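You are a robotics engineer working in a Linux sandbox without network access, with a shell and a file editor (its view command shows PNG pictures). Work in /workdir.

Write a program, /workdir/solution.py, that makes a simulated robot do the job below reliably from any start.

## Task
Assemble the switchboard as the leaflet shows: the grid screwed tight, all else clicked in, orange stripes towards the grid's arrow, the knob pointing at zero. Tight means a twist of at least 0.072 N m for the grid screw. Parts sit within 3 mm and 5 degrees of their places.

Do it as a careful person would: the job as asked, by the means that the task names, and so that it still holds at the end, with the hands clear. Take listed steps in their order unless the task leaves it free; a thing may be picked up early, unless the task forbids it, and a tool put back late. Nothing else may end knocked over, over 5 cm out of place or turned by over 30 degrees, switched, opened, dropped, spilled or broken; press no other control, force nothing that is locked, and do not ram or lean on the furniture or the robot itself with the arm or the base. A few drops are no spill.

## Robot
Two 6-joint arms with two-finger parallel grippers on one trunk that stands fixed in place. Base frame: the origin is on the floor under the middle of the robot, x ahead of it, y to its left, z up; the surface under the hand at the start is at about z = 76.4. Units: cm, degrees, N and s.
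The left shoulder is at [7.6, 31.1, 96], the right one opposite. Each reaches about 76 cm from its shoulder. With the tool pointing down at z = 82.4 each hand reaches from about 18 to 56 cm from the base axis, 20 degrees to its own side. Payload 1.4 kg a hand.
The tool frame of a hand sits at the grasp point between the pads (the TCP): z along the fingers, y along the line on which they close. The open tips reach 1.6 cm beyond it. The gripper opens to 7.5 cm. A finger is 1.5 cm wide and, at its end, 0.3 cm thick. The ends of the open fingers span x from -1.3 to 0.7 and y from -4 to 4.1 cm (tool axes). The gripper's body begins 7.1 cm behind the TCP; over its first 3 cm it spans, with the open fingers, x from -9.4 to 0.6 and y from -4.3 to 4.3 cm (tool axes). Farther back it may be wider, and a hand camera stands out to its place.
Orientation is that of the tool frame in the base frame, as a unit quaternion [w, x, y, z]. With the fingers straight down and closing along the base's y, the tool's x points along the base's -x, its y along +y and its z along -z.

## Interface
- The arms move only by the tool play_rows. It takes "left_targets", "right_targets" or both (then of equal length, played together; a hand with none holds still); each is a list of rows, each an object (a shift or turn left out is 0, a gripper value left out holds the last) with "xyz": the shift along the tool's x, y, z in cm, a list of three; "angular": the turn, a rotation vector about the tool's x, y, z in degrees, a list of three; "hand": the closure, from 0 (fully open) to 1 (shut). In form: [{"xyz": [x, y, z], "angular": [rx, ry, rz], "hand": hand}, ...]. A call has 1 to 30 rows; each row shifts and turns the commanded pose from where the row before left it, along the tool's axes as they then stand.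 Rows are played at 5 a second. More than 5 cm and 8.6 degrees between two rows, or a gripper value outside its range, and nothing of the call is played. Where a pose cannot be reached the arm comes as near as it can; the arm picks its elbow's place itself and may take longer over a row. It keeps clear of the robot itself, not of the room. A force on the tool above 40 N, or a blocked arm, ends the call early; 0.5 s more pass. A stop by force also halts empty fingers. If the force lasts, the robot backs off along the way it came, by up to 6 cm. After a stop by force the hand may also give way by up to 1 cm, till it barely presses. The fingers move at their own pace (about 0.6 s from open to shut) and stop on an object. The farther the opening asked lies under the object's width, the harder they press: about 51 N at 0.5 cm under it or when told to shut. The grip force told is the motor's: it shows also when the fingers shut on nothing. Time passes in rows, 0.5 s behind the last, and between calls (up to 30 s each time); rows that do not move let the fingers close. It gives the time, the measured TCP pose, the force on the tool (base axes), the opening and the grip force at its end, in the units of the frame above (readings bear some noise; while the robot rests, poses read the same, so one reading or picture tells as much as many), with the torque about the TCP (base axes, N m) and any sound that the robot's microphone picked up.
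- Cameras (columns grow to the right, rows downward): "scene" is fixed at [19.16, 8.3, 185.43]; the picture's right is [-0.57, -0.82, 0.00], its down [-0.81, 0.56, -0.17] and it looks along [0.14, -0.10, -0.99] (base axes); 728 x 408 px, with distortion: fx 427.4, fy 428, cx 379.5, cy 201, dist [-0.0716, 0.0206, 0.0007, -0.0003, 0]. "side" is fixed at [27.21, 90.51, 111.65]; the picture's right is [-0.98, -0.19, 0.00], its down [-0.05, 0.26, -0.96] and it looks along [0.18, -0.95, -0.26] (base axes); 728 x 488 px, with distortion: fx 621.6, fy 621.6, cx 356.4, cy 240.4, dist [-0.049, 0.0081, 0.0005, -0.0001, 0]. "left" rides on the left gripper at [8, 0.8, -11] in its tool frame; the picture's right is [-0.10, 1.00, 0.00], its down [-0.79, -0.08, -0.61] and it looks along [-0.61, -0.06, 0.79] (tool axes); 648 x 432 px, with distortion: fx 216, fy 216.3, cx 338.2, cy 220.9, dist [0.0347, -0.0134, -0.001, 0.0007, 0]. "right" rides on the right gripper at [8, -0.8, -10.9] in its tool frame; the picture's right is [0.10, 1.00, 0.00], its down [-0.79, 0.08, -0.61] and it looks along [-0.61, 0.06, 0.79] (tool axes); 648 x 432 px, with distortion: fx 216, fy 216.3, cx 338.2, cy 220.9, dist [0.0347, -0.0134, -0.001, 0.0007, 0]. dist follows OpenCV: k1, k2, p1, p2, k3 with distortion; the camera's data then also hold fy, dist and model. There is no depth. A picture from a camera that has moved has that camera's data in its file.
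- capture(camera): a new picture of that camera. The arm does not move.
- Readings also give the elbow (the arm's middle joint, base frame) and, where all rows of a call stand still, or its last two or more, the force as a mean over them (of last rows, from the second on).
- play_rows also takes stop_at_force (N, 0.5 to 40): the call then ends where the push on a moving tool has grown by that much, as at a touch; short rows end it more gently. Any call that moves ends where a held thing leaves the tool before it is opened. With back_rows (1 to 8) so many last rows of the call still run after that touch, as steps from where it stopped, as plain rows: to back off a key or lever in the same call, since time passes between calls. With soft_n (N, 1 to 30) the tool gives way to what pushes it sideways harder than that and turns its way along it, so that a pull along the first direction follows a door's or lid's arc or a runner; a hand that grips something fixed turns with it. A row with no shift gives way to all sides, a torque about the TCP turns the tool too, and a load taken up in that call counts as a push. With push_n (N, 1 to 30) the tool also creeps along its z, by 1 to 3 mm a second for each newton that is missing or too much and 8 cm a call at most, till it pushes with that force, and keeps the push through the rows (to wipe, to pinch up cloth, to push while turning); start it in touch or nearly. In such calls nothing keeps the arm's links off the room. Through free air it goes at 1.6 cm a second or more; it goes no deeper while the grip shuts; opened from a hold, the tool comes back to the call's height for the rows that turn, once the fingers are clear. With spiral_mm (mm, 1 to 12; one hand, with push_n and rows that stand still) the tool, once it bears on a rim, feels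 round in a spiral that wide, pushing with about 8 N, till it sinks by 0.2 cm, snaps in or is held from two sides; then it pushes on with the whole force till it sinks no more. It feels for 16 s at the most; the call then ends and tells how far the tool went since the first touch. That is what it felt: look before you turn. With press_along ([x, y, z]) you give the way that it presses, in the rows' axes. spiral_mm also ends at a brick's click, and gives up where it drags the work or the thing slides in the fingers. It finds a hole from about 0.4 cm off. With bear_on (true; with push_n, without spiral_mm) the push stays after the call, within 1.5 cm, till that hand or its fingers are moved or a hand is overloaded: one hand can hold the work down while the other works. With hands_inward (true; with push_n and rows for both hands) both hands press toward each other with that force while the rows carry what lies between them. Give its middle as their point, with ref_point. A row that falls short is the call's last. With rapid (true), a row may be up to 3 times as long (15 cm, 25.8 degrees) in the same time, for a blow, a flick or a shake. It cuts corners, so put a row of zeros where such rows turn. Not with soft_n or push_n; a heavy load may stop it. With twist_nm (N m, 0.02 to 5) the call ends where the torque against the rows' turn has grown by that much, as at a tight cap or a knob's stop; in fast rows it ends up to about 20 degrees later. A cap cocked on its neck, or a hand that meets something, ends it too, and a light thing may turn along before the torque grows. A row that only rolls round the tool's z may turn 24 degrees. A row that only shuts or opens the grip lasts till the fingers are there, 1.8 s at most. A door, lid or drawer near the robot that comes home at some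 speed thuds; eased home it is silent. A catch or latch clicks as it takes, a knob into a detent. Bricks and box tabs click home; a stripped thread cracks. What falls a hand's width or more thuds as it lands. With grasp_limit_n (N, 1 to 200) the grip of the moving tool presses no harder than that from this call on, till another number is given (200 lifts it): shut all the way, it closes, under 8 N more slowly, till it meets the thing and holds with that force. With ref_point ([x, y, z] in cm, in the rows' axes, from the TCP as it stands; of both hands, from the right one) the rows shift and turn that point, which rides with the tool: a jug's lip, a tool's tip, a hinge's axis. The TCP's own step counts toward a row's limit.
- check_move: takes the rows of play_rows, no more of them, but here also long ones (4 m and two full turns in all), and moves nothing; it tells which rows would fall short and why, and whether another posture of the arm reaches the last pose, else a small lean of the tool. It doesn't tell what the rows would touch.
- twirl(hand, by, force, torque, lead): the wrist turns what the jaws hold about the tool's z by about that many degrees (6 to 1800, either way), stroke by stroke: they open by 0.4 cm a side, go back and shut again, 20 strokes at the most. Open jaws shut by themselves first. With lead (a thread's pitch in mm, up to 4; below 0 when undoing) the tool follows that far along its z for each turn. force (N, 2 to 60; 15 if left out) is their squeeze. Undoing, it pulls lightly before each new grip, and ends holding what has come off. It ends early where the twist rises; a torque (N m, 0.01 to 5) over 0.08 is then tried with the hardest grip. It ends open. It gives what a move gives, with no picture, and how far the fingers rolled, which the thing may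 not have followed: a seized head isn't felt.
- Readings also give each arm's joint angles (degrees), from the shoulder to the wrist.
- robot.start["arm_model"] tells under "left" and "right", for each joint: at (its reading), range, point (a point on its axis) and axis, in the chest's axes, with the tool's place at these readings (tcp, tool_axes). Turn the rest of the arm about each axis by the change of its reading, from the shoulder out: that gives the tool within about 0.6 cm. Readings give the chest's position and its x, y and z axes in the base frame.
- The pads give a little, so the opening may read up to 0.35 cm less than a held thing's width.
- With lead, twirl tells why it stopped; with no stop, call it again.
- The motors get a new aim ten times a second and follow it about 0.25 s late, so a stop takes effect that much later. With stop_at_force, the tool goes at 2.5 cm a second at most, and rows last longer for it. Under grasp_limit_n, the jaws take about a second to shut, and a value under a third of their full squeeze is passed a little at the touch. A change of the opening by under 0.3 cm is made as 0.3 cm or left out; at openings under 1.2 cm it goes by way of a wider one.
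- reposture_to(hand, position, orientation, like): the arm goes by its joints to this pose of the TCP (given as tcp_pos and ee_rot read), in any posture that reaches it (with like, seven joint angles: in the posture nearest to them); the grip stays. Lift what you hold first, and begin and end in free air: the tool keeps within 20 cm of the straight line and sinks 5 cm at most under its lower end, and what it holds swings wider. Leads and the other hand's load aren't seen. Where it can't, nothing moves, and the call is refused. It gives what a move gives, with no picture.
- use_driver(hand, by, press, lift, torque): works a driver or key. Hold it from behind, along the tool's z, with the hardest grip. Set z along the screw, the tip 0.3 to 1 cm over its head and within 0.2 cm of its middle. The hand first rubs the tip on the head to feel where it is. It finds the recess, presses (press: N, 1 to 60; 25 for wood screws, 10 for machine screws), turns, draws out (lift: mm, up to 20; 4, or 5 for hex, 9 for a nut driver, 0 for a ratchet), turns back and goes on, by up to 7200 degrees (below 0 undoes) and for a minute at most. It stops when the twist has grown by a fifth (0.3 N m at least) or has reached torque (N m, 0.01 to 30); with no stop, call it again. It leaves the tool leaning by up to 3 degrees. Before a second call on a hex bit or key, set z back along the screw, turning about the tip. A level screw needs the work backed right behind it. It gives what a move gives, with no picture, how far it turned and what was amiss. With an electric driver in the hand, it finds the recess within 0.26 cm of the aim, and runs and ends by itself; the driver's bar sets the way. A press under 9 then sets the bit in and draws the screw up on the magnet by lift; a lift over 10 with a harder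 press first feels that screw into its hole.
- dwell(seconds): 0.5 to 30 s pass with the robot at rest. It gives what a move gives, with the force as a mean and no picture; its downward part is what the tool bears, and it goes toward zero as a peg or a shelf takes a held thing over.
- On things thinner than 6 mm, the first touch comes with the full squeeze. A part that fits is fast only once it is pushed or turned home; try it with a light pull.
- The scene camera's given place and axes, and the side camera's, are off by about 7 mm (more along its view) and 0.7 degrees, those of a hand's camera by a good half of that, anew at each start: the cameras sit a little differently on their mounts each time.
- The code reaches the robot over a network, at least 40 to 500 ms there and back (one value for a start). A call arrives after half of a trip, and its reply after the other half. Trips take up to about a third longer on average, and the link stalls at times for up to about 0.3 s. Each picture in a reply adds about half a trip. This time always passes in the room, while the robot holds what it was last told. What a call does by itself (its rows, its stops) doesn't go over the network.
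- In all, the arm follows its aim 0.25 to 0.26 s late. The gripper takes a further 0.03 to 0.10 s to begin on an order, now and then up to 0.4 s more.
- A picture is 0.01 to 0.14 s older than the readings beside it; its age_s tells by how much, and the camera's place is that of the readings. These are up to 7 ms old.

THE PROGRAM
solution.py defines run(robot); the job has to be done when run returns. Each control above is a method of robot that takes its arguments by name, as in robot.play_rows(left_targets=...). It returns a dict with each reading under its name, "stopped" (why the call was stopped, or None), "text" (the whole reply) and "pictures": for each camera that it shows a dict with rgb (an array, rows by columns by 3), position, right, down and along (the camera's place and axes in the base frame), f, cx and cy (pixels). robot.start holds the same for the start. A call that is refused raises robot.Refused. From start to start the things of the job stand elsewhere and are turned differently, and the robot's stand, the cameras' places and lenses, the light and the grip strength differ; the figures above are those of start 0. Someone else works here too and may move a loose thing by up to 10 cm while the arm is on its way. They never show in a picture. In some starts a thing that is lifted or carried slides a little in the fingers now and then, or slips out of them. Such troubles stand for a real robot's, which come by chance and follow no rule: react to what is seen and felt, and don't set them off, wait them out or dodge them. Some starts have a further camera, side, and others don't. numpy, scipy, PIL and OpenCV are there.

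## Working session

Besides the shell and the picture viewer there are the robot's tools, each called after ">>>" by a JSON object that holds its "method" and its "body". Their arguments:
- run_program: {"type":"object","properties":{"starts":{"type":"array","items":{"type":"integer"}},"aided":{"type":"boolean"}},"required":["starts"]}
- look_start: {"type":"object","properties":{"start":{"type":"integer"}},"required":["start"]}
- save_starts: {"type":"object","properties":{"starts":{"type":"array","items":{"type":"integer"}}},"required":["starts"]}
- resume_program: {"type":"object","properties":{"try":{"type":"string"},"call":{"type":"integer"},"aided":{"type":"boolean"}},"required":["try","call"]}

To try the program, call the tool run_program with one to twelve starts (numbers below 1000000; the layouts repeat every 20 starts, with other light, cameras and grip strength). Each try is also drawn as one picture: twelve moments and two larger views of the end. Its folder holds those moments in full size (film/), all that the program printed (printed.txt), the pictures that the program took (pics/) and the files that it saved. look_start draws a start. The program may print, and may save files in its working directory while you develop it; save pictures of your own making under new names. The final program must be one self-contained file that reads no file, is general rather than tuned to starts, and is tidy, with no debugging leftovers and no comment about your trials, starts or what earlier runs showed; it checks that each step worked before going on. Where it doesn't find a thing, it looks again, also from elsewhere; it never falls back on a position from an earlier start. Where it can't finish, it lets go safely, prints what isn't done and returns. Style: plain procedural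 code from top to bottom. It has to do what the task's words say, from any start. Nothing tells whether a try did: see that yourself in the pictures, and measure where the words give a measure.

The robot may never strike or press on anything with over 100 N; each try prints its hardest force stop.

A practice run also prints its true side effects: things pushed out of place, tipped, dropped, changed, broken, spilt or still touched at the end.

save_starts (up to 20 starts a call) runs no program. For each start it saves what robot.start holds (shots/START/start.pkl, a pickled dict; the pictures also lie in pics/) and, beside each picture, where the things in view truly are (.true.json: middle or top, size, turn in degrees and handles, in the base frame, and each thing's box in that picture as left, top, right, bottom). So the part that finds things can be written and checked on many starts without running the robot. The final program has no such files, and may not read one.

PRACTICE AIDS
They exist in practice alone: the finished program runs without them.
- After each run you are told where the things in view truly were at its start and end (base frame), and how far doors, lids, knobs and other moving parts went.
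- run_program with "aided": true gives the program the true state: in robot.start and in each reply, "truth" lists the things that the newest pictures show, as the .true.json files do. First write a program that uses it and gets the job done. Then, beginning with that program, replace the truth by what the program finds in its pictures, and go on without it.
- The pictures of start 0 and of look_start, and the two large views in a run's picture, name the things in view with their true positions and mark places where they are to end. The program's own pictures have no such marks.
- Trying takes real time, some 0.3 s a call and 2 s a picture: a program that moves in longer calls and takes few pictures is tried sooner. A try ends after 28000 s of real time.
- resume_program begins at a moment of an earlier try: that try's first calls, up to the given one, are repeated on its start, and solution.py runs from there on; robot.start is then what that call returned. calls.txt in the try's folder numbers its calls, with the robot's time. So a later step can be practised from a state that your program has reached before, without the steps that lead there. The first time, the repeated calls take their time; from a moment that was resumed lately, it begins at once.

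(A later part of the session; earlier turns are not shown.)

```bash
cd /workdir; ls; wc -l src/*.py; diff -ru /tmp/src_040 src | head -700
```

```text
dev
fn
lg
odd
pics
runs
scr
sec
shots
solution.py
src
start0
tab.py
tab2.py
v
   181 src/a_base.py
   109 src/b_models.py
   128 src/c_edges.py
   117 src/d_arms.py
   280 src/e_track.py
   138 src/f_moves.py
   160 src/g_ways.py
   462 src/h_find.py
   284 src/i_look.py
   217 src/j_plan.py
   432 src/k_work.py
    47 src/l_run.py
  2555 total
diff -ru /tmp/src_040/b_models.py src/b_models.py
--- /tmp/src_040/b_models.py	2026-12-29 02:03:28.057844504 +0000
+++ src/b_models.py	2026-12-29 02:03:53.283944737 +0000
@@ -80,6 +80,8 @@
 
 
 SHAPES = make_shapes()
+DRIVER_WITH_BERTH = solid(*SHAPES["driver"].pieces, piece([(x, y, 1.55 + z) for y, radius in ((0.1, 0.55), (-10.8, 1.1))
+                                                           for x, z in circle(0, 0, radius, 8)], "other"))
 STRIP_HOLES = np.array([(13.5, -4.8, 0), (13.5, -9.2, 0)])
 
 # From the board: the leaflet that leans behind it, the floor before the table, and the clutter to either side.
diff -ru /tmp/src_040/d_arms.py src/d_arms.py
--- /tmp/src_040/d_arms.py	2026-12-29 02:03:28.058001324 +0000
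+++ src/d_arms.py	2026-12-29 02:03:53.293013863 +0000
@@ -78,6 +78,13 @@
     return np.minimum(room, (joints[..., 2] - ELBOW_KINK - 14) / 2)
 
 
+def wrist_levers(joints):
+    """For each joint of the wrist: the lever (cm) by which a push from below on the fingertips turns it."""
+    steps = 0.01 * np.diag((0, 0, 0, 1, 1, 1))
+    heights = [arm_pose(joints[..., None, :] + sign * steps)[..., 2, :] @ (0, 0, 1.3, 1) for sign in (1, -1)]
+    return np.degrees(heights[0] - heights[1]) / 0.02
+
+
 def joint_errors(error, joints):
     upper, fore, wrist = np.moveaxis(np.sin(np.radians(link_angles(joints))), -1, 0)
     a, b, c, d, e = error[12:17]
diff -ru /tmp/src_040/f_moves.py src/f_moves.py
--- /tmp/src_040/f_moves.py	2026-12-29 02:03:28.058151834 +0000
+++ src/f_moves.py	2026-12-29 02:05:19.849154773 +0000
@@ -66,20 +66,21 @@
     return [nudged(start, twist * (index + 1) / count) for index in range(count)]
 
 
+def rows_along(frames):
+    return [dict(xyz=step[:3, 3].tolist(), angular=turn_vector(step).tolist()) for step in inv(frames[:-1]) @ frames[1:]]
+
+
 def rows_through(hand, joints):
     """Rows that lead through these postures. A small miss of the last aim is mostly chance, so only a share of it
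     is made up for."""
-    rows, last = [], hand.shoulder @ arm_pose(hand.joints)
+    way = [hand.shoulder @ arm_pose(hand.joints)]
     if hand.aim is not None:
-        miss = twist_between(last, hand.aim)
-        last = nudged(last, miss * np.interp(norm(miss[:3]) + norm(miss[3:]) / 8, (0.2, 0.5), (0.55, 0)))
+        miss = twist_between(way[0], hand.aim)
+        way = [nudged(way[0], miss * np.interp(norm(miss[:3]) + norm(miss[3:]) / 8, (0.2, 0.5), (0.55, 0)))]
     for frame in hand.shoulder @ arm_pose(np.array(joints)):
-        for stop in between(last, frame, 4.9, 8.5):
-            step = inv(last) @ stop
-            rows.append(dict(xyz=step[:3, 3].tolist(), angular=turn_vector(step).tolist()))
-            last = stop
-    hand.aim = last
-    return rows
+        way += between(way[-1], frame, 4.9, 8.5)
+    hand.aim = way[-1]
+    return rows_along(np.array(way))
 
 
 def play(hand, rows, **options):
diff -ru /tmp/src_040/i_look.py src/i_look.py
--- /tmp/src_040/i_look.py	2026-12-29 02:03:28.058321234 +0000
+++ src/i_look.py	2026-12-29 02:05:19.853325766 +0000
@@ -5,6 +5,7 @@
 LEVEL = np.array([1, 1, 0.1, 0.3, 0.3, 6])
 SLIDE = np.array([0.8, 0.8, 0, 0, 0, 4])
 SEATED = np.array([0.05, 0.05, 0.03, 0.3, 0.3, 0.5])
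+UNSEATED = np.array([0.12, 0.12, 0.25, 2, 2, 0.8])
 SLIP = np.array([0.8, 0.04, 0.5, 1.5, 7, 1.5])
 LOOKALIKES = (("rocker", "indicator", "fuse"), ("socket", "regulator"))
 OVERVIEW = ((0, 4), (-2, 27), (-12, -8), (-8, -28), (8, -18))
@@ -155,6 +156,8 @@
     """Box and plate look the same either way round; they count as facing the way they did."""
     flip = thing.kind in ("box", "plate") and offer.pose[:3, 0] @ thing.pose[:3, 0] < 0
     put(thing, offer.pose @ flat(0, 0, 0, 180 * flip), 0.7 * pose_doubts(offer))
+    if thing.kind == "driver":
+        thing.shape = offer.shape = DRIVER_WITH_BERTH
 
 
 def find_in(views, things):
diff -ru /tmp/src_040/j_plan.py src/j_plan.py
--- /tmp/src_040/j_plan.py	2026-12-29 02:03:28.057677264 +0000
+++ src/j_plan.py	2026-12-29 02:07:19.915284251 +0000
@@ -2,16 +2,19 @@
 
 # ---------------------------------------------------------------- choosing how to take a part and where to put it
 
-# A pinch: the yaw of the hand about the part, the point between the pads, the width there, a cost,
-# and whether the part can go home held like this.
+# The turns that make the fingers close along a part's x, y or z.
+ALONG_X, ALONG_Y, ALONG_Z, AGAINST_Z = (0, 0, 90), (0, 0, 0), (90, 0, 0), (-90, 0, 0)
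+
+# A pinch: that turn, the point between the pads, the width there, a cost, and whether the part can go home held so.
 PINCHES = dict(
-    grid=[(90, (0, y, 1.0), 1.3, abs(y) / 7, True) for y in (-3.5, 0, 3.5)]
-    + [(0, (x, 0, 0.26), 2.8, 1.5, True) for x in (-3.7, 3.7)],
-    plate=[(90, (0, y, 2.27), 1.4, abs(y) / 7, True) for y in (-4, 0, 4)]
-    + [(0, (x, y, 1.4), 3.2, 2, False) for x in (-4, 4) for y in (-8.15, 8.15)],
-    knob=[(0, (0, 0, 0.85), 2.7, 0, True)],
-    screw=[(0, (0, 0, 1.4), 0.8, 0, True), (0, (0, 0, 0.45), 0.35, 1, False)],
-    **{kind: [(90, (0, 0, 2.05), 4.6, 0, True), (0, (0, 0, 2.05), 2 * SHAPES[kind].high[1], 0.7, False)]
+    grid=[(ALONG_X, (0, y, 1.0), 1.3, abs(y) / 7, True) for y in (-3.5, 0, 3.5)]
+    + [(ALONG_Y, (x, 0, 0.26), 2.8, 1.5, True) for x in (-3.7, 3.7)],
+    plate=[(ALONG_X, (0, y, 2.27), 1.4, abs(y) / 7, True) for y in (-4, 0, 4)]
+    + [(ALONG_Y, (x, y, 1.4), 3.2, 2, False) for x in (-4, 4) for y in (-8.15, 8.15)],
+    knob=[(ALONG_Y, (0, 0, 0.85), 2.7, 0, True)],
+    screw=[(ALONG_Y, (0, 0, 1.5), 0.8, 0, True), (ALONG_Y, (0, 0, 0.45), 0.35, 1, False)],
+    **{kind: [(ALONG_X, (0, 0, 2.05), 4.6, 0, True), (ALONG_Y, (0, 0, 2.05), 2 * SHAPES[kind].high[1], 0.7, False)]
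+       + [(way, (0, 0, 1.55), 3.1, 1.2, False) for way in (ALONG_Z, AGAINST_Z) if kind in ("fuse", "indicator")]
        for kind in sum(LOOKALIKES, ())})
 
 # Where on the pads that point may lie (the tool's x and z), and a cost.
@@ -25,12 +28,12 @@
 def grips_of(kind):
     """All tool poses in a part's frame, but for turns that leave the part's shape as it is."""
     grips, body = [], Record(shape=SHAPES[kind], pose=np.eye(4))
-    for yaw, centre, width, cost, final in PINCHES[kind]:
+    for way, centre, width, cost, final in PINCHES[kind]:
         pitch, contact = lattice(range(-180, 180, 4 if kind == "screw" else 6), range(len(CONTACTS))).T
         x, z, more = np.array(CONTACTS)[contact.astype(int)].T
-        tools = pointing(centre, yaw, pitch) @ poses(-np.c_[x, 0 * x, z], np.eye(3))
+        tools = pose(centre, turn(way)) @ pointing((0, 0, 0), 0, pitch) @ poses(-np.c_[x, 0 * x, z], np.eye(3))
         free = clearance(world.hands[0], tools, width + 0.5, [body]) > 0.07
-        grips += [Record(tool=tools[k], centre=np.array(centre, float), yaw=yaw, width=width,
+        grips += [Record(tool=tools[k], centre=np.array(centre, float), way=way, width=width,
                          cost=cost + more[k] if free[k] else np.inf, final=final and free[k] and abs(pitch[k]) < 55)
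                   for k in range(len(tools))]
     return grips
@@ -52,11 +55,14 @@
 
 
 def seat_costs(hand, part, tools, grips, height_at):
-    """For each turn of the part and each grip: the cost of putting it home. A steep tool and camera are best."""
+    """For each turn of the part and each grip: the cost of putting it home. A steep tool and camera are best,
+    and for pressing a wrist that stands over the part."""
     cost = ease(hand, tools, BOARD_Z + 2, height_at, 4) + [0 if grip.final else np.inf for grip in grips]
     sight = -tools[..., 2, :3] @ unit((0, 0, 1.2) - hand.mount[:3, 3])
     tilt, slant = (np.degrees(np.arccos(np.clip(cosine, -1, 1))) for cosine in (-tools[..., 2, 2], sight))
     cost += (np.maximum(tilt - 20, 0) / 16) ** 2 + 0.6 * (slant / 45) ** 2
+    levers = wrist_levers(joints_for(hand, tools[np.isfinite(cost)])) * (0, 0, 0, 1, 1.3, 1) * (part.kind != "screw")
+    cost[np.isfinite(cost)] += np.clip((norm(levers, axis=1) - 3.5) / 2.5, 0, 2.2) ** 2
     widths = np.broadcast_to([grip.width for grip in grips], cost.shape)
     for width in np.unique(widths[np.isfinite(cost)]):
         for opening in (width - 0.2, loose_opening(width)):
@@ -67,7 +73,7 @@
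 
 
 def loose_opening(width):
-    return max(width + 0.55, 1.6)
+    return max(width + 0.55, 2.2)
 
 
 def free_places(part, seat, height_at):
@@ -90,18 +96,18 @@
     return np.reshape(chosen, (-1, 4))
 
 
-def stages_of(part, seat, places, yaw):
-    """Ways to set the part down when the hand has this yaw about it: the poses in which it is let go, slightly
-    tipped perhaps, and those in which it comes to rest. A large part stays square to its seat."""
-    shape, axis = part.shape, turn((0, 0, yaw))[:, 1]
+def stages_of(part, seat, places, way):
+    """Ways to set the part down when it is pinched this way: the poses in which it is let go, slightly tipped
+    perhaps, and those in which it comes to rest. A large part stays square to its seat."""
+    shape = part.shape
     rests = (78, -78) if part.kind == "screw" else (0,) if shape.radius > 6 else (0, 90, -90, 180)
     tips = (0, 20, -20, 42, -42) if part.kind == "screw" else (0,) if shape.radius > 6 else (0, 8, -8, 16, -16)
-    headings = yaw_of(seat) + np.arange(0, 360, 180 if shape.radius > 6 else 24)
+    headings = yaw_of(seat) + way[2] + np.arange(0, 360, 180 if shape.radius > 6 else 24)
     place, heading, rest = lattice(range(len(places)), headings, rests).T
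     place = places[place.astype(int)]
 
     def frames(angles):
-        axes = turns(2, heading) @ Rotation.from_rotvec(np.outer(np.radians(angles), axis)).as_matrix()
+        axes = turns(2, heading) @ turns(1, angles) @ turn(way).T
         lowest = (axes[:, 2] @ (shape.corners - shape.middle).T).min(1)
         return poses(place[:, :3] - np.outer(lowest, UP) - axes @ shape.middle, axes)
 
@@ -122,16 +128,16 @@
     return best
 
 
-def way_out(hand, tool, opening, bodies, ways):
+def way_out(hand, tool, opening, bodies, ways, margin=0.03):
     """The first of the shifts by which the open hand can come to the tool pose and leave it."""
     for way in ways:
         tools = poses(tool[:3, 3] + np.vstack([np.outer((0, 0.15, 0.4, 0.7, 1), way), way + UP]), tool[:3, :3])
-        if (joint_room(joints_for(hand, tools[:-1])) > 1).all() and (clearance(hand, tools, opening, bodies) > 0.03).all():
+        if (joint_room(joints_for(hand, tools[:-1])) > 1).all() and (clearance(hand, tools, opening, bodies) > margin).all():
             return way
     return None
 
 
-def approach_of(hand, part, tool, width):
+def approach_of(hand, part, tool, width, margin):
     """The opening with which to come to the part, and the shift that leads away from it; None if there is no room."""
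     others, back = obstacles(part), -tool[:3, 2]
     sideways, corners = unit(np.cross(tool[:3, 1], UP)), carry(part.pose, part.shape.corners)
@@ -139,9 +145,9 @@
     ways = [3.5 * UP, 3.5 * back, 2 * UP + 2 * unit(back * (1, 1, 0)), 4 * sideways + 1.5 * UP, 5.5 * sideways + 0.1 * UP]
     least = min(0.9, gaps(corners, [SHELF]).min() - 0.12)
     ways = [way for way in ways if min(gaps(corners + shift, [SHELF]).min() for shift in (way / 3, way, way + 3 * UP)) > least]
-    if clearance(hand, tool[None], width, others)[0] > 0.03:
+    if clearance(hand, tool[None], width, others)[0] > margin:
         for opening in np.minimum(width + np.array([1.6, 0.9, 2.6]), FULL_OPENING):
-            way = way_out(hand, tool, opening, others + [part], ways)
+            way = way_out(hand, tool, opening, others + [part], ways, margin)
             if way is not None:
                 return opening, way
     return None
@@ -161,21 +167,21 @@
     return np.inf
 
 
-def plan_move(part, seat, unease=0.0):
+def plan_move(part, seat, unease=0.0, margin=0.03):
     """The best way to move the part: home if that goes well, else to a place where it lies better.
 
-    Unease adds chance to the costs, so that what has failed is not simply done again."""
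+    Unease adds chance to the costs, so that what has failed is not simply done again. The margin that the hand
+    keeps from other things shrinks where there is no other way."""
     grips, spins = grips_of(part.kind), np.arange(0, 360, 15 if part.kind in ROUND else 180)
     turned = poses(np.zeros(3), turns(2, spins))
     held = np.array([grip.tool for grip in grips])
     heights, wide_heights = relief(obstacles(part), BENCH, 60, 0.6), relief(obstacles(part), BENCH, 60, 1.0, 5)
-    releases = shifted(seat, 0.3 * UP * (part.kind == "screw")) @ turned
-    seats = np.array([seat_costs(hand, part, releases[:, None] @ held, grips, heights) for hand in world.hands])
+    seats = np.array([seat_costs(hand, part, (seat @ turned)[:, None] @ held, grips, heights) for hand in world.hands])
     seat_spin = np.indices(seats.shape)[1]
     if part.kind in EITHER_WAY:
         seat_spin[:], seats[:] = seats.argmin(1)[:, None], seats.min(1)[:, None]
     places = free_places(part, seat, heights)
-    stages = {yaw: stages_of(part, seat, places, yaw) for yaw in {grip.yaw for grip in grips} if len(places)}
+    stages = {way: stages_of(part, seat, places, way) for way in {grip.way for grip in grips} if len(places)}
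     for each in stages.values():
         each.onward = onward_costs(each, grips, seats, seat, wide_heights)
     least = STAGING_COST + min((each.onward.min() + each.cost.min() for each in stages.values()), default=np.inf)
@@ -201,9 +207,11 @@
         hand, grip = world.hands[index], grips[g]
         plan = Record(hand=hand, grip=inv(part.pose) @ tool, hold=inv(turned[s] @ grip.tool), width=grip.width,
                       centre=carry(turned[s], grip.centre), spin=flat(0, 0, 0, spins[seat_spin[index, s, g]] - spins[s]))
-        staged = best_stage(plan, part, stages.get(grip.yaw), s, turned[s], wide_heights)
+        staged = best_stage(plan, part, stages.get(grip.way), s, turned[s], wide_heights)
         plan.cost, plan.home = pick + min(direct, staged), direct <= staged
-        approach = approach_of(hand, part, tool, grip.width) if plan.cost < best.cost else None
+        approach = approach_of(hand, part, tool, grip.width, margin) if plan.cost < best.cost else None
         if approach is not None:
             best, (plan.opening, plan.away) = plan, approach
-    return best if np.isfinite(best.cost) else None
+    if np.isfinite(best.cost):
+        return best
+    return plan_move(part, seat, unease, margin - 0.1) if margin > -0.15 else None
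diff -ru /tmp/src_040/k_work.py src/k_work.py
--- /tmp/src_040/k_work.py	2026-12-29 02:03:28.058374214 +0000
+++ src/k_work.py	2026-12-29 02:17:15.259645624 +0000
@@ -3,7 +3,7 @@
 # ---------------------------------------------------------------- taking parts and putting them home
 
 # How high over its seat a part is when it begins to enter, and how high when it is in but not yet pressed home.
-ENTRIES = dict(grid=(0.5, 0.2), screw=(0.72, 0.42), knob=(0.8, 0.45), plate=(1.9, 0.42),
+ENTRIES = dict(grid=(0.5, 0.2), screw=(0.72, 0.32), knob=(0.8, 0.45), plate=(1.9, 0.5),
                **{kind: (1.4, 1.08) for kind in sum(LOOKALIKES, ())})
 
 # How high over its underside a part is where it is pressed to click it in.
@@ -12,6 +12,9 @@
 # Where a part is tried, one after the other, along the hand's x and y from its seat.
 TAPS = 0.13 * np.array([(0, 0, 0), (1, 0, 0), (-1, 0, 0), (0, 1, 0), (0, -1, 0), (0, 0, 0)])
 
+# The degrees by which a joint of the wrist gives way to 1 N on a lever of 1 cm.
+WRIST_GIVE = 0.047
+
 MOST_FAILURES = 6
 
 
@@ -112,11 +115,35 @@
         put(part, rest, np.array([0.4, 0.4, 0.05, 1, 1, 5]))
 
 
-def press(hand, force, seconds=1.2, **options):
-    """Push straight down on the work, which may shift under it."""
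-    loosen(things_of("box")[0], 0.2 * LEVEL)
-    loosen(things_of("grid")[0], 0.05 * LEVEL * (things_of("grid")[0].host is not None))
-    play(hand, [{}] * round(5 * seconds), push_n=force, press_along=(-tool_of(hand)[2, :3]).tolist(), **options)
+def disturb(amount=0.2):
+    """The work is touched and may shift."""
+    box, grid = things_of("box", "grid")
+    loosen(box, amount * LEVEL)
+    loosen(grid, 0.05 * LEVEL * (grid.host is not None))
+
+
+def press(hand, force, seconds=1.2):
+    """Push lightly straight down."""
+    disturb()
+    play(hand, [{}] * round(5 * seconds), push_n=force, press_along=(-tool_of(hand)[2, :3]).tolist())
+
+
+def bear_down(hand, clicks):
+    """Push ever harder on what the hand touches till it clicks, then ease off. The soft wrist is braced against
+    each push, or it would give way and shove the box aside."""
+    joints, start, braced = hand.joints, tool_of(hand), 0
+    for force in (10, 19, 30, 3):
+        if force > 3 and world.clicks > clicks:
+            continue
+        frames = arm_pose(joints - np.outer(np.linspace(braced, max(force - 4, 0), 4), WRIST_GIVE * wrist_levers(joints)))
+        braced = max(force - 4, 0)
+        going = play(hand, rows_along(frames) + [{}] * 3, push_n=force, press_along=(-frames[1, 2, :3]).tolist())
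+        for _ in range(8):
+            if going and force == 30 and world.clicks == clicks and hand.force[2] < 35:
+                going = play(hand, [dict(xyz=(-0.1 * frames[-1, 2, :3]).tolist())] + [{}] * 2)
+        if not going:
+            break
+    disturb(0.25 + norm((tool_of(hand) - start)[:2, 3]))
 
 
 def over_seat(part, plan, height):
@@ -129,12 +156,19 @@
     return (middle_of(part) - carry(seat_of(part), part.shape.middle))[2] + 0.03 * max(plan.hand.force[2], 0)
 
 
+def sink(screw, plan, height):
+    """Lower a held screw to that height unless it meets something, without a push that would tip it in the fingers.
+    Returns how high it then is."""
+    disturb()
+    slide(plan.hand, shifted(tool_of(plan.hand), (height - height_over_seat(screw, plan)) * UP), step=0.25)
+    return height_over_seat(screw, plan)
+
+
 def feel_tip(screw, plan):
     """Touch the grid beside the hole with a screw's tip, which tells how far it stands out of the fingers."""
-    hand = plan.hand
-    slide(hand, shifted(tool_of(hand), screw.base.pose[:3, 0]))
-    press(hand, 4)
-    screw.pose = shifted(screw.pose, np.clip(ENTRIES["screw"][0] - height_over_seat(screw, plan), -0.6, 0.6) * UP)
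+    hand, entry = plan.hand, ENTRIES["screw"][0]
+    settle(hand, shifted(over_seat(screw, plan, entry + 0.5), screw.base.pose[:3, 0]), 0.15, 2)
+    screw.pose = shifted(screw.pose, np.clip(entry - sink(screw, plan, entry - 0.3), -0.6, 0.6) * UP)
     screw.grip = inv(tool_of(hand)) @ screw.pose
     slide(hand, shifted(tool_of(hand), 0.8 * UP))
 
@@ -166,7 +200,7 @@
         miss = twist_between(part.pose, shifted(seat_of(part) @ plan.spin, (entry + 0.4) * UP))
         if norm(miss[:2]) < (0.06, 0.13, 0.15, 0)[index] and norm(miss[3:]) < (5 if part.kind == "screw" else 0.8):
             break
-    lowest = aim(ENTRIES[part.kind][1] - 0.1 if part.kind == "screw" else 0.1)
+    lowest = aim(0.1)
     return (joint_room(joints_for(hand, lowest)) > 0 and norm(miss[:2]) < 0.25
             and clearance(hand, lowest[None], hand.width, obstacles(part))[0] > -0.15)
 
@@ -175,29 +209,28 @@
     """Lower a part lightly into its seat. Where it stands on the rim, lift it and try a little to each side,
     since sliding it would drag the box along. Tells whether it has entered."""
     hand, (entry, inside) = plan.hand, ENTRIES[part.kind]
-    for tap in TAPS:
+    for tap in TAPS * (1.5 if part.kind == "screw" else 1) - (0.06 * (part.kind in LOOKALIKES[0]), 0, 0):
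         above = over_seat(part, plan, entry + 0.3 if part.kind != "plate" else 1.1)
-        above = shifted(above, turn((0, 0, yaw_of(above))) @ tap)
+        above = shifted(above, turn((0, 0, yaw_of(above))) @ tap + part.base.pose[:3, :3] @ part.favour)
         if not settle(hand, above, 0.07, 3) or let_fall(hand):
             return False
-        slide(hand, shifted(above, -0.45 * UP), step=0.25)
-        press(hand, 4, 1.6)
-        height = height_over_seat(part, plan)
-        if height < inside:
-            return True
-        inside = max(inside, min(height, entry + 0.3) - 0.3)
-        slide(hand, shifted(tool_of(hand), 0.5 * UP))
-    if part.kind == "screw":
-        press(hand, 4, 1.6)
-        press(hand, 8, spiral_mm=4)
-    return part.kind == "screw" and height_over_seat(part, plan) < inside
+        if part.kind == "screw":
+            if sink(part, plan, 0.38) < 0.62 and sink(part, plan, 0.05) < inside:
+                return True
+        else:
+            slide(hand, shifted(above, -0.45 * UP), step=0.25)
+            press(hand, 4, 1.6)
+            if height_over_seat(part, plan) < inside:
+                return True
+            inside = max(inside, min(height_over_seat(part, plan), entry + 0.3) - 0.3)
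+        slide(hand, shifted(tool_of(hand), 0.6 * UP))
+    return False
 
 
-def pressing_pose(hand, place):
-    """A tool pose that has the fingertips on the place, as near upright as the arm can be there."""
-    axes = tool_of(hand)[:3, :3]
+def pressing_pose(hand, axes, place):
+    """A tool pose that has the fingertips on the place, turned from these axes till the wrist is over it if it can be."""
     for share in (1, 0.75, 0.5, 0.25, 0):
-        upright = turn(share * turn_vector(turn_onto(-axes[:, 2], UP))) @ axes
+        upright = turn(share * turn_vector(turn_onto(-axes @ (4.4, 0, 21), UP))) @ axes
         tool = pose(place - upright @ (0.08 + np.clip(-8 * upright[2, 0], -0.52, 0.52), 0, 1.62), upright)
         tools = np.array([shifted(tool, 0.5 * UP), shifted(tool, 3.5 * UP)])
         if (joint_room(joints_for(hand, tools)) > 5).all() and (clearance(hand, tools, 1.4, obstacles()) > 0.1).all():
@@ -206,23 +239,22 @@
 
 
 def click_in(part, hand):
-    """Press with the fingertips on a part that stands in its seat, ever harder; tells whether it has clicked."""
-    clicks, along = world.clicks, {"knob": (0.4, 0, 0), "plate": (0, 3.5, 0), "regulator": (0.8, 0, 0)}.get(part.kind, (1.1, 0, 0))
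-    set_opening(hand, 1.4 * (part.kind == "regulator"), grasp_limit_n=200)
+    """Press with the fingertips on a part that stands in its seat, in its middle and then to either side;
+    tells whether it has clicked."""
+    clicks, axes, opening = world.clicks, tool_of(hand)[:3, :3], 1.4 * (part.kind == "regulator")
+    along = np.array({"knob": (0.4, 0, 0), "plate": (0, 3.5, 0), "regulator": (0.8, 0, 0)}.get(part.kind, (1.1, 0, 0)))
     for side in (0, 1, -1):
-        if side and not box_shows(look(hand, [part])):
+        if not (box_shows(look(hand)) or find_box()):
             return False
-        top = carry(seat_of(part), side * np.array(along) + TOPS[part.kind] * UP)
-        above = shifted(pressing_pose(hand, top), (max(ENTRIES[part.kind][1], 0.8) + 0.2) * UP)
+        above = shifted(pressing_pose(hand, axes, carry(seat_of(part), side * along + TOPS[part.kind] * UP)),
+                        (max(ENTRIES[part.kind][1], 0.8) + 0.2) * UP)
+        if norm(tool_of(hand)[:3, 3] - above[:3, 3]) > 7 and not travel(hand, shifted(above, 2 * UP)):
+            return False
+        set_opening(hand, opening, grasp_limit_n=200)
         slide(hand, shifted(above, UP), above, step=1.5)
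         settle(hand, above, 0.1, 2)
-        for force in (8, 19, 30):
-            if world.clicks == clicks:
-                press(hand, force, 1.6)
-        for _ in range(8):
-            if world.clicks == clicks and hand.force[2] < 36:
-                play(hand, [dict(xyz=(-0.1 * above[2, :3]).tolist())] + [{}] * 2)
-        press(hand, 4)
+        press(hand, 4, 1.6)
+        bear_down(hand, clicks)
         slide(hand, shifted(tool_of(hand), 1.2 * UP), shifted(tool_of(hand), 3 * UP), step=1.2)
         if world.clicks > clicks:
             return True
@@ -239,27 +271,19 @@
     return (norm(miss[:3]), norm(miss[3:])) if all(part not in view.missed for view in views) else (np.inf, np.inf)
 
 
-def press_held(part, hand, clicks):
-    """A narrow module resists all the way in and tips easily, so it is first pressed while the fingers keep it straight."""
-    if part.kind in LOOKALIKES[0]:
-        for force in (10, 19, 30):
-            if world.clicks == clicks:
-                press(hand, force)
-        press(hand, 3, 1.4)
-
-
 def make_fast(part, plan, clicks):
-    """Let go of a part that has entered its seat, and press it home if it is of a kind that clicks. One that has
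-    wedged is squeezed straight and pressed again; pulling it out would lift the box. Tells whether it is home."""
+    """Let go of a part that has entered its seat, and press it home if it is of a kind that clicks. A narrow module
+    tips easily, so it is first pressed while the fingers keep it straight. One that has wedged is squeezed straight
+    and pressed again; pulling it out would lift the box. Tells whether it is home."""
     hand, grip, opening = plan.hand, inv(part.grip), loose_opening(plan.width)
-    press_held(part, hand, clicks)
+    if part.kind in LOOKALIKES[0]:
+        bear_down(hand, clicks)
+    height = np.clip(height_over_seat(part, plan), 0, 1)
     let_go(hand, opening)
     part.host, part.seat = part.base, part.seat @ plan.spin
-    put(part, seat_of(part), SEATED)
-    if part.kind == "screw":
-        return True
+    put(part, shifted(seat_of(part), height * UP), UNSEATED)
     for _ in range(3):
-        if part.kind in TOPS and (world.clicks > clicks or click_in(part, hand)):
+        if part.kind == "screw" or part.kind in TOPS and (world.clicks > clicks or click_in(part, hand)):
             break
         distance, angle = off_seat(part)
         if part.kind == "grid" and distance < 0.25 and angle < 1.6:
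@@ -270,8 +294,8 @@
         if not (travel(hand, shifted(tool, 3 * UP), opening + 0.5) and slide(hand, tool, step=0.7) and settle(hand, tool)):
             return False
         set_opening(hand, 0, grasp_limit_n=200)
-        press(hand, 10, 1.6)
-        press_held(part, hand, clicks)
+        press(hand, 4)
+        bear_down(hand, clicks)
         let_go(hand, opening)
     else:
         world.undone.append("the %s stands in its seat but was not heard to click" % part.kind)
@@ -377,7 +401,8 @@
 
 
 def run_in(screw):
-    """Turn the screw with the fingertips till it seats, pull it up firmly, and prove that it then resists."""
+    """Turn the screw with the fingertips till it seats, pull it up firmly, and prove that it then resists.
+    Tells whether it does, or None if it was not to be found."""
     home, offer, stroke = mouth_of(screw), best_stroke(mouth_of(screw)), RUNNING
     if offer is None:
         return False
@@ -388,11 +413,20 @@
         loosen(root_host(screw), 0.2 * LEVEL)
         stiff = turn_stroke(screw, hand, pitch, first, last, stroke, home) if box_shows(look(hand)) else None
         if stiff is None or stiff and stroke is PROOF:
-            return bool(stiff)
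+            return stiff
         stroke = PROOF if stroke is FIRM else FIRM if stiff and screw.turned > 4.5 * 360 else RUNNING
     return False
 
 
 def tighten(screw):
+    """Tells whether the screw has been pulled tight. One that is not in its hole is fetched again."""
     screw.turned = 0
-    return any((attempt == 0 or find_box()) and run_in(screw) for attempt in range(3))
+    for attempt in range(5):
+        tight = (attempt == 0 or find_box()) and run_in(screw)
+        if tight:
+            return True
+        if tight is None and attempt % 2:
+            screw.host, screw.lost, screw.turned = None, True, 0
+            if not fit_part(screw):
+                break
+    return False
diff -ru /tmp/src_040/l_run.py src/l_run.py
--- /tmp/src_040/l_run.py	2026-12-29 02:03:28.058340034 +0000
+++ src/l_run.py	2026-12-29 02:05:19.855146797 +0000
@@ -3,7 +3,8 @@
 # ---------------------------------------------------------------- the job
 
 def lay_out_seats():
-    """Note for each part what it goes into and where, as the leaflet shows; returns the steps in their order."""
+    """Note for each part what it goes into and where, as the leaflet shows, and which side it favours so as to
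+    miss its neighbour. Returns the parts in the order of the steps."""
     box, grid, plate, knob, regulator = (things_of(kind)[0] for kind in ("box", "grid", "plate", "knob", "regulator"))
     rockers = sorted(things_of("rocker"), key=lambda part: norm(middle_of(part) - middle_of(box)))
     screws = things_of("screw")
@@ -13,7 +14,9 @@
         ("fuse", -3.9, 0), ("indicator", 3.9, -5.2), ("socket", -3.9, 3.9), ("regulator", -3.9, -3.9))]
     seats += [(knob, regulator, (0, 0, 2.8)), (plate, grid, (0, 0, -0.07))]
     for part, base, place in seats:
-        part.base, part.seat = base, flat(*place)
+        part.base, part.seat, part.favour = base, flat(*place), np.array([0.05 * (part is plate), 0, 0])
+        if base is grid and place[0] > 0 and part is not rockers[0]:
+            part.favour[1] = -0.05
     return [seat[0] for seat in seats]
 
 
```

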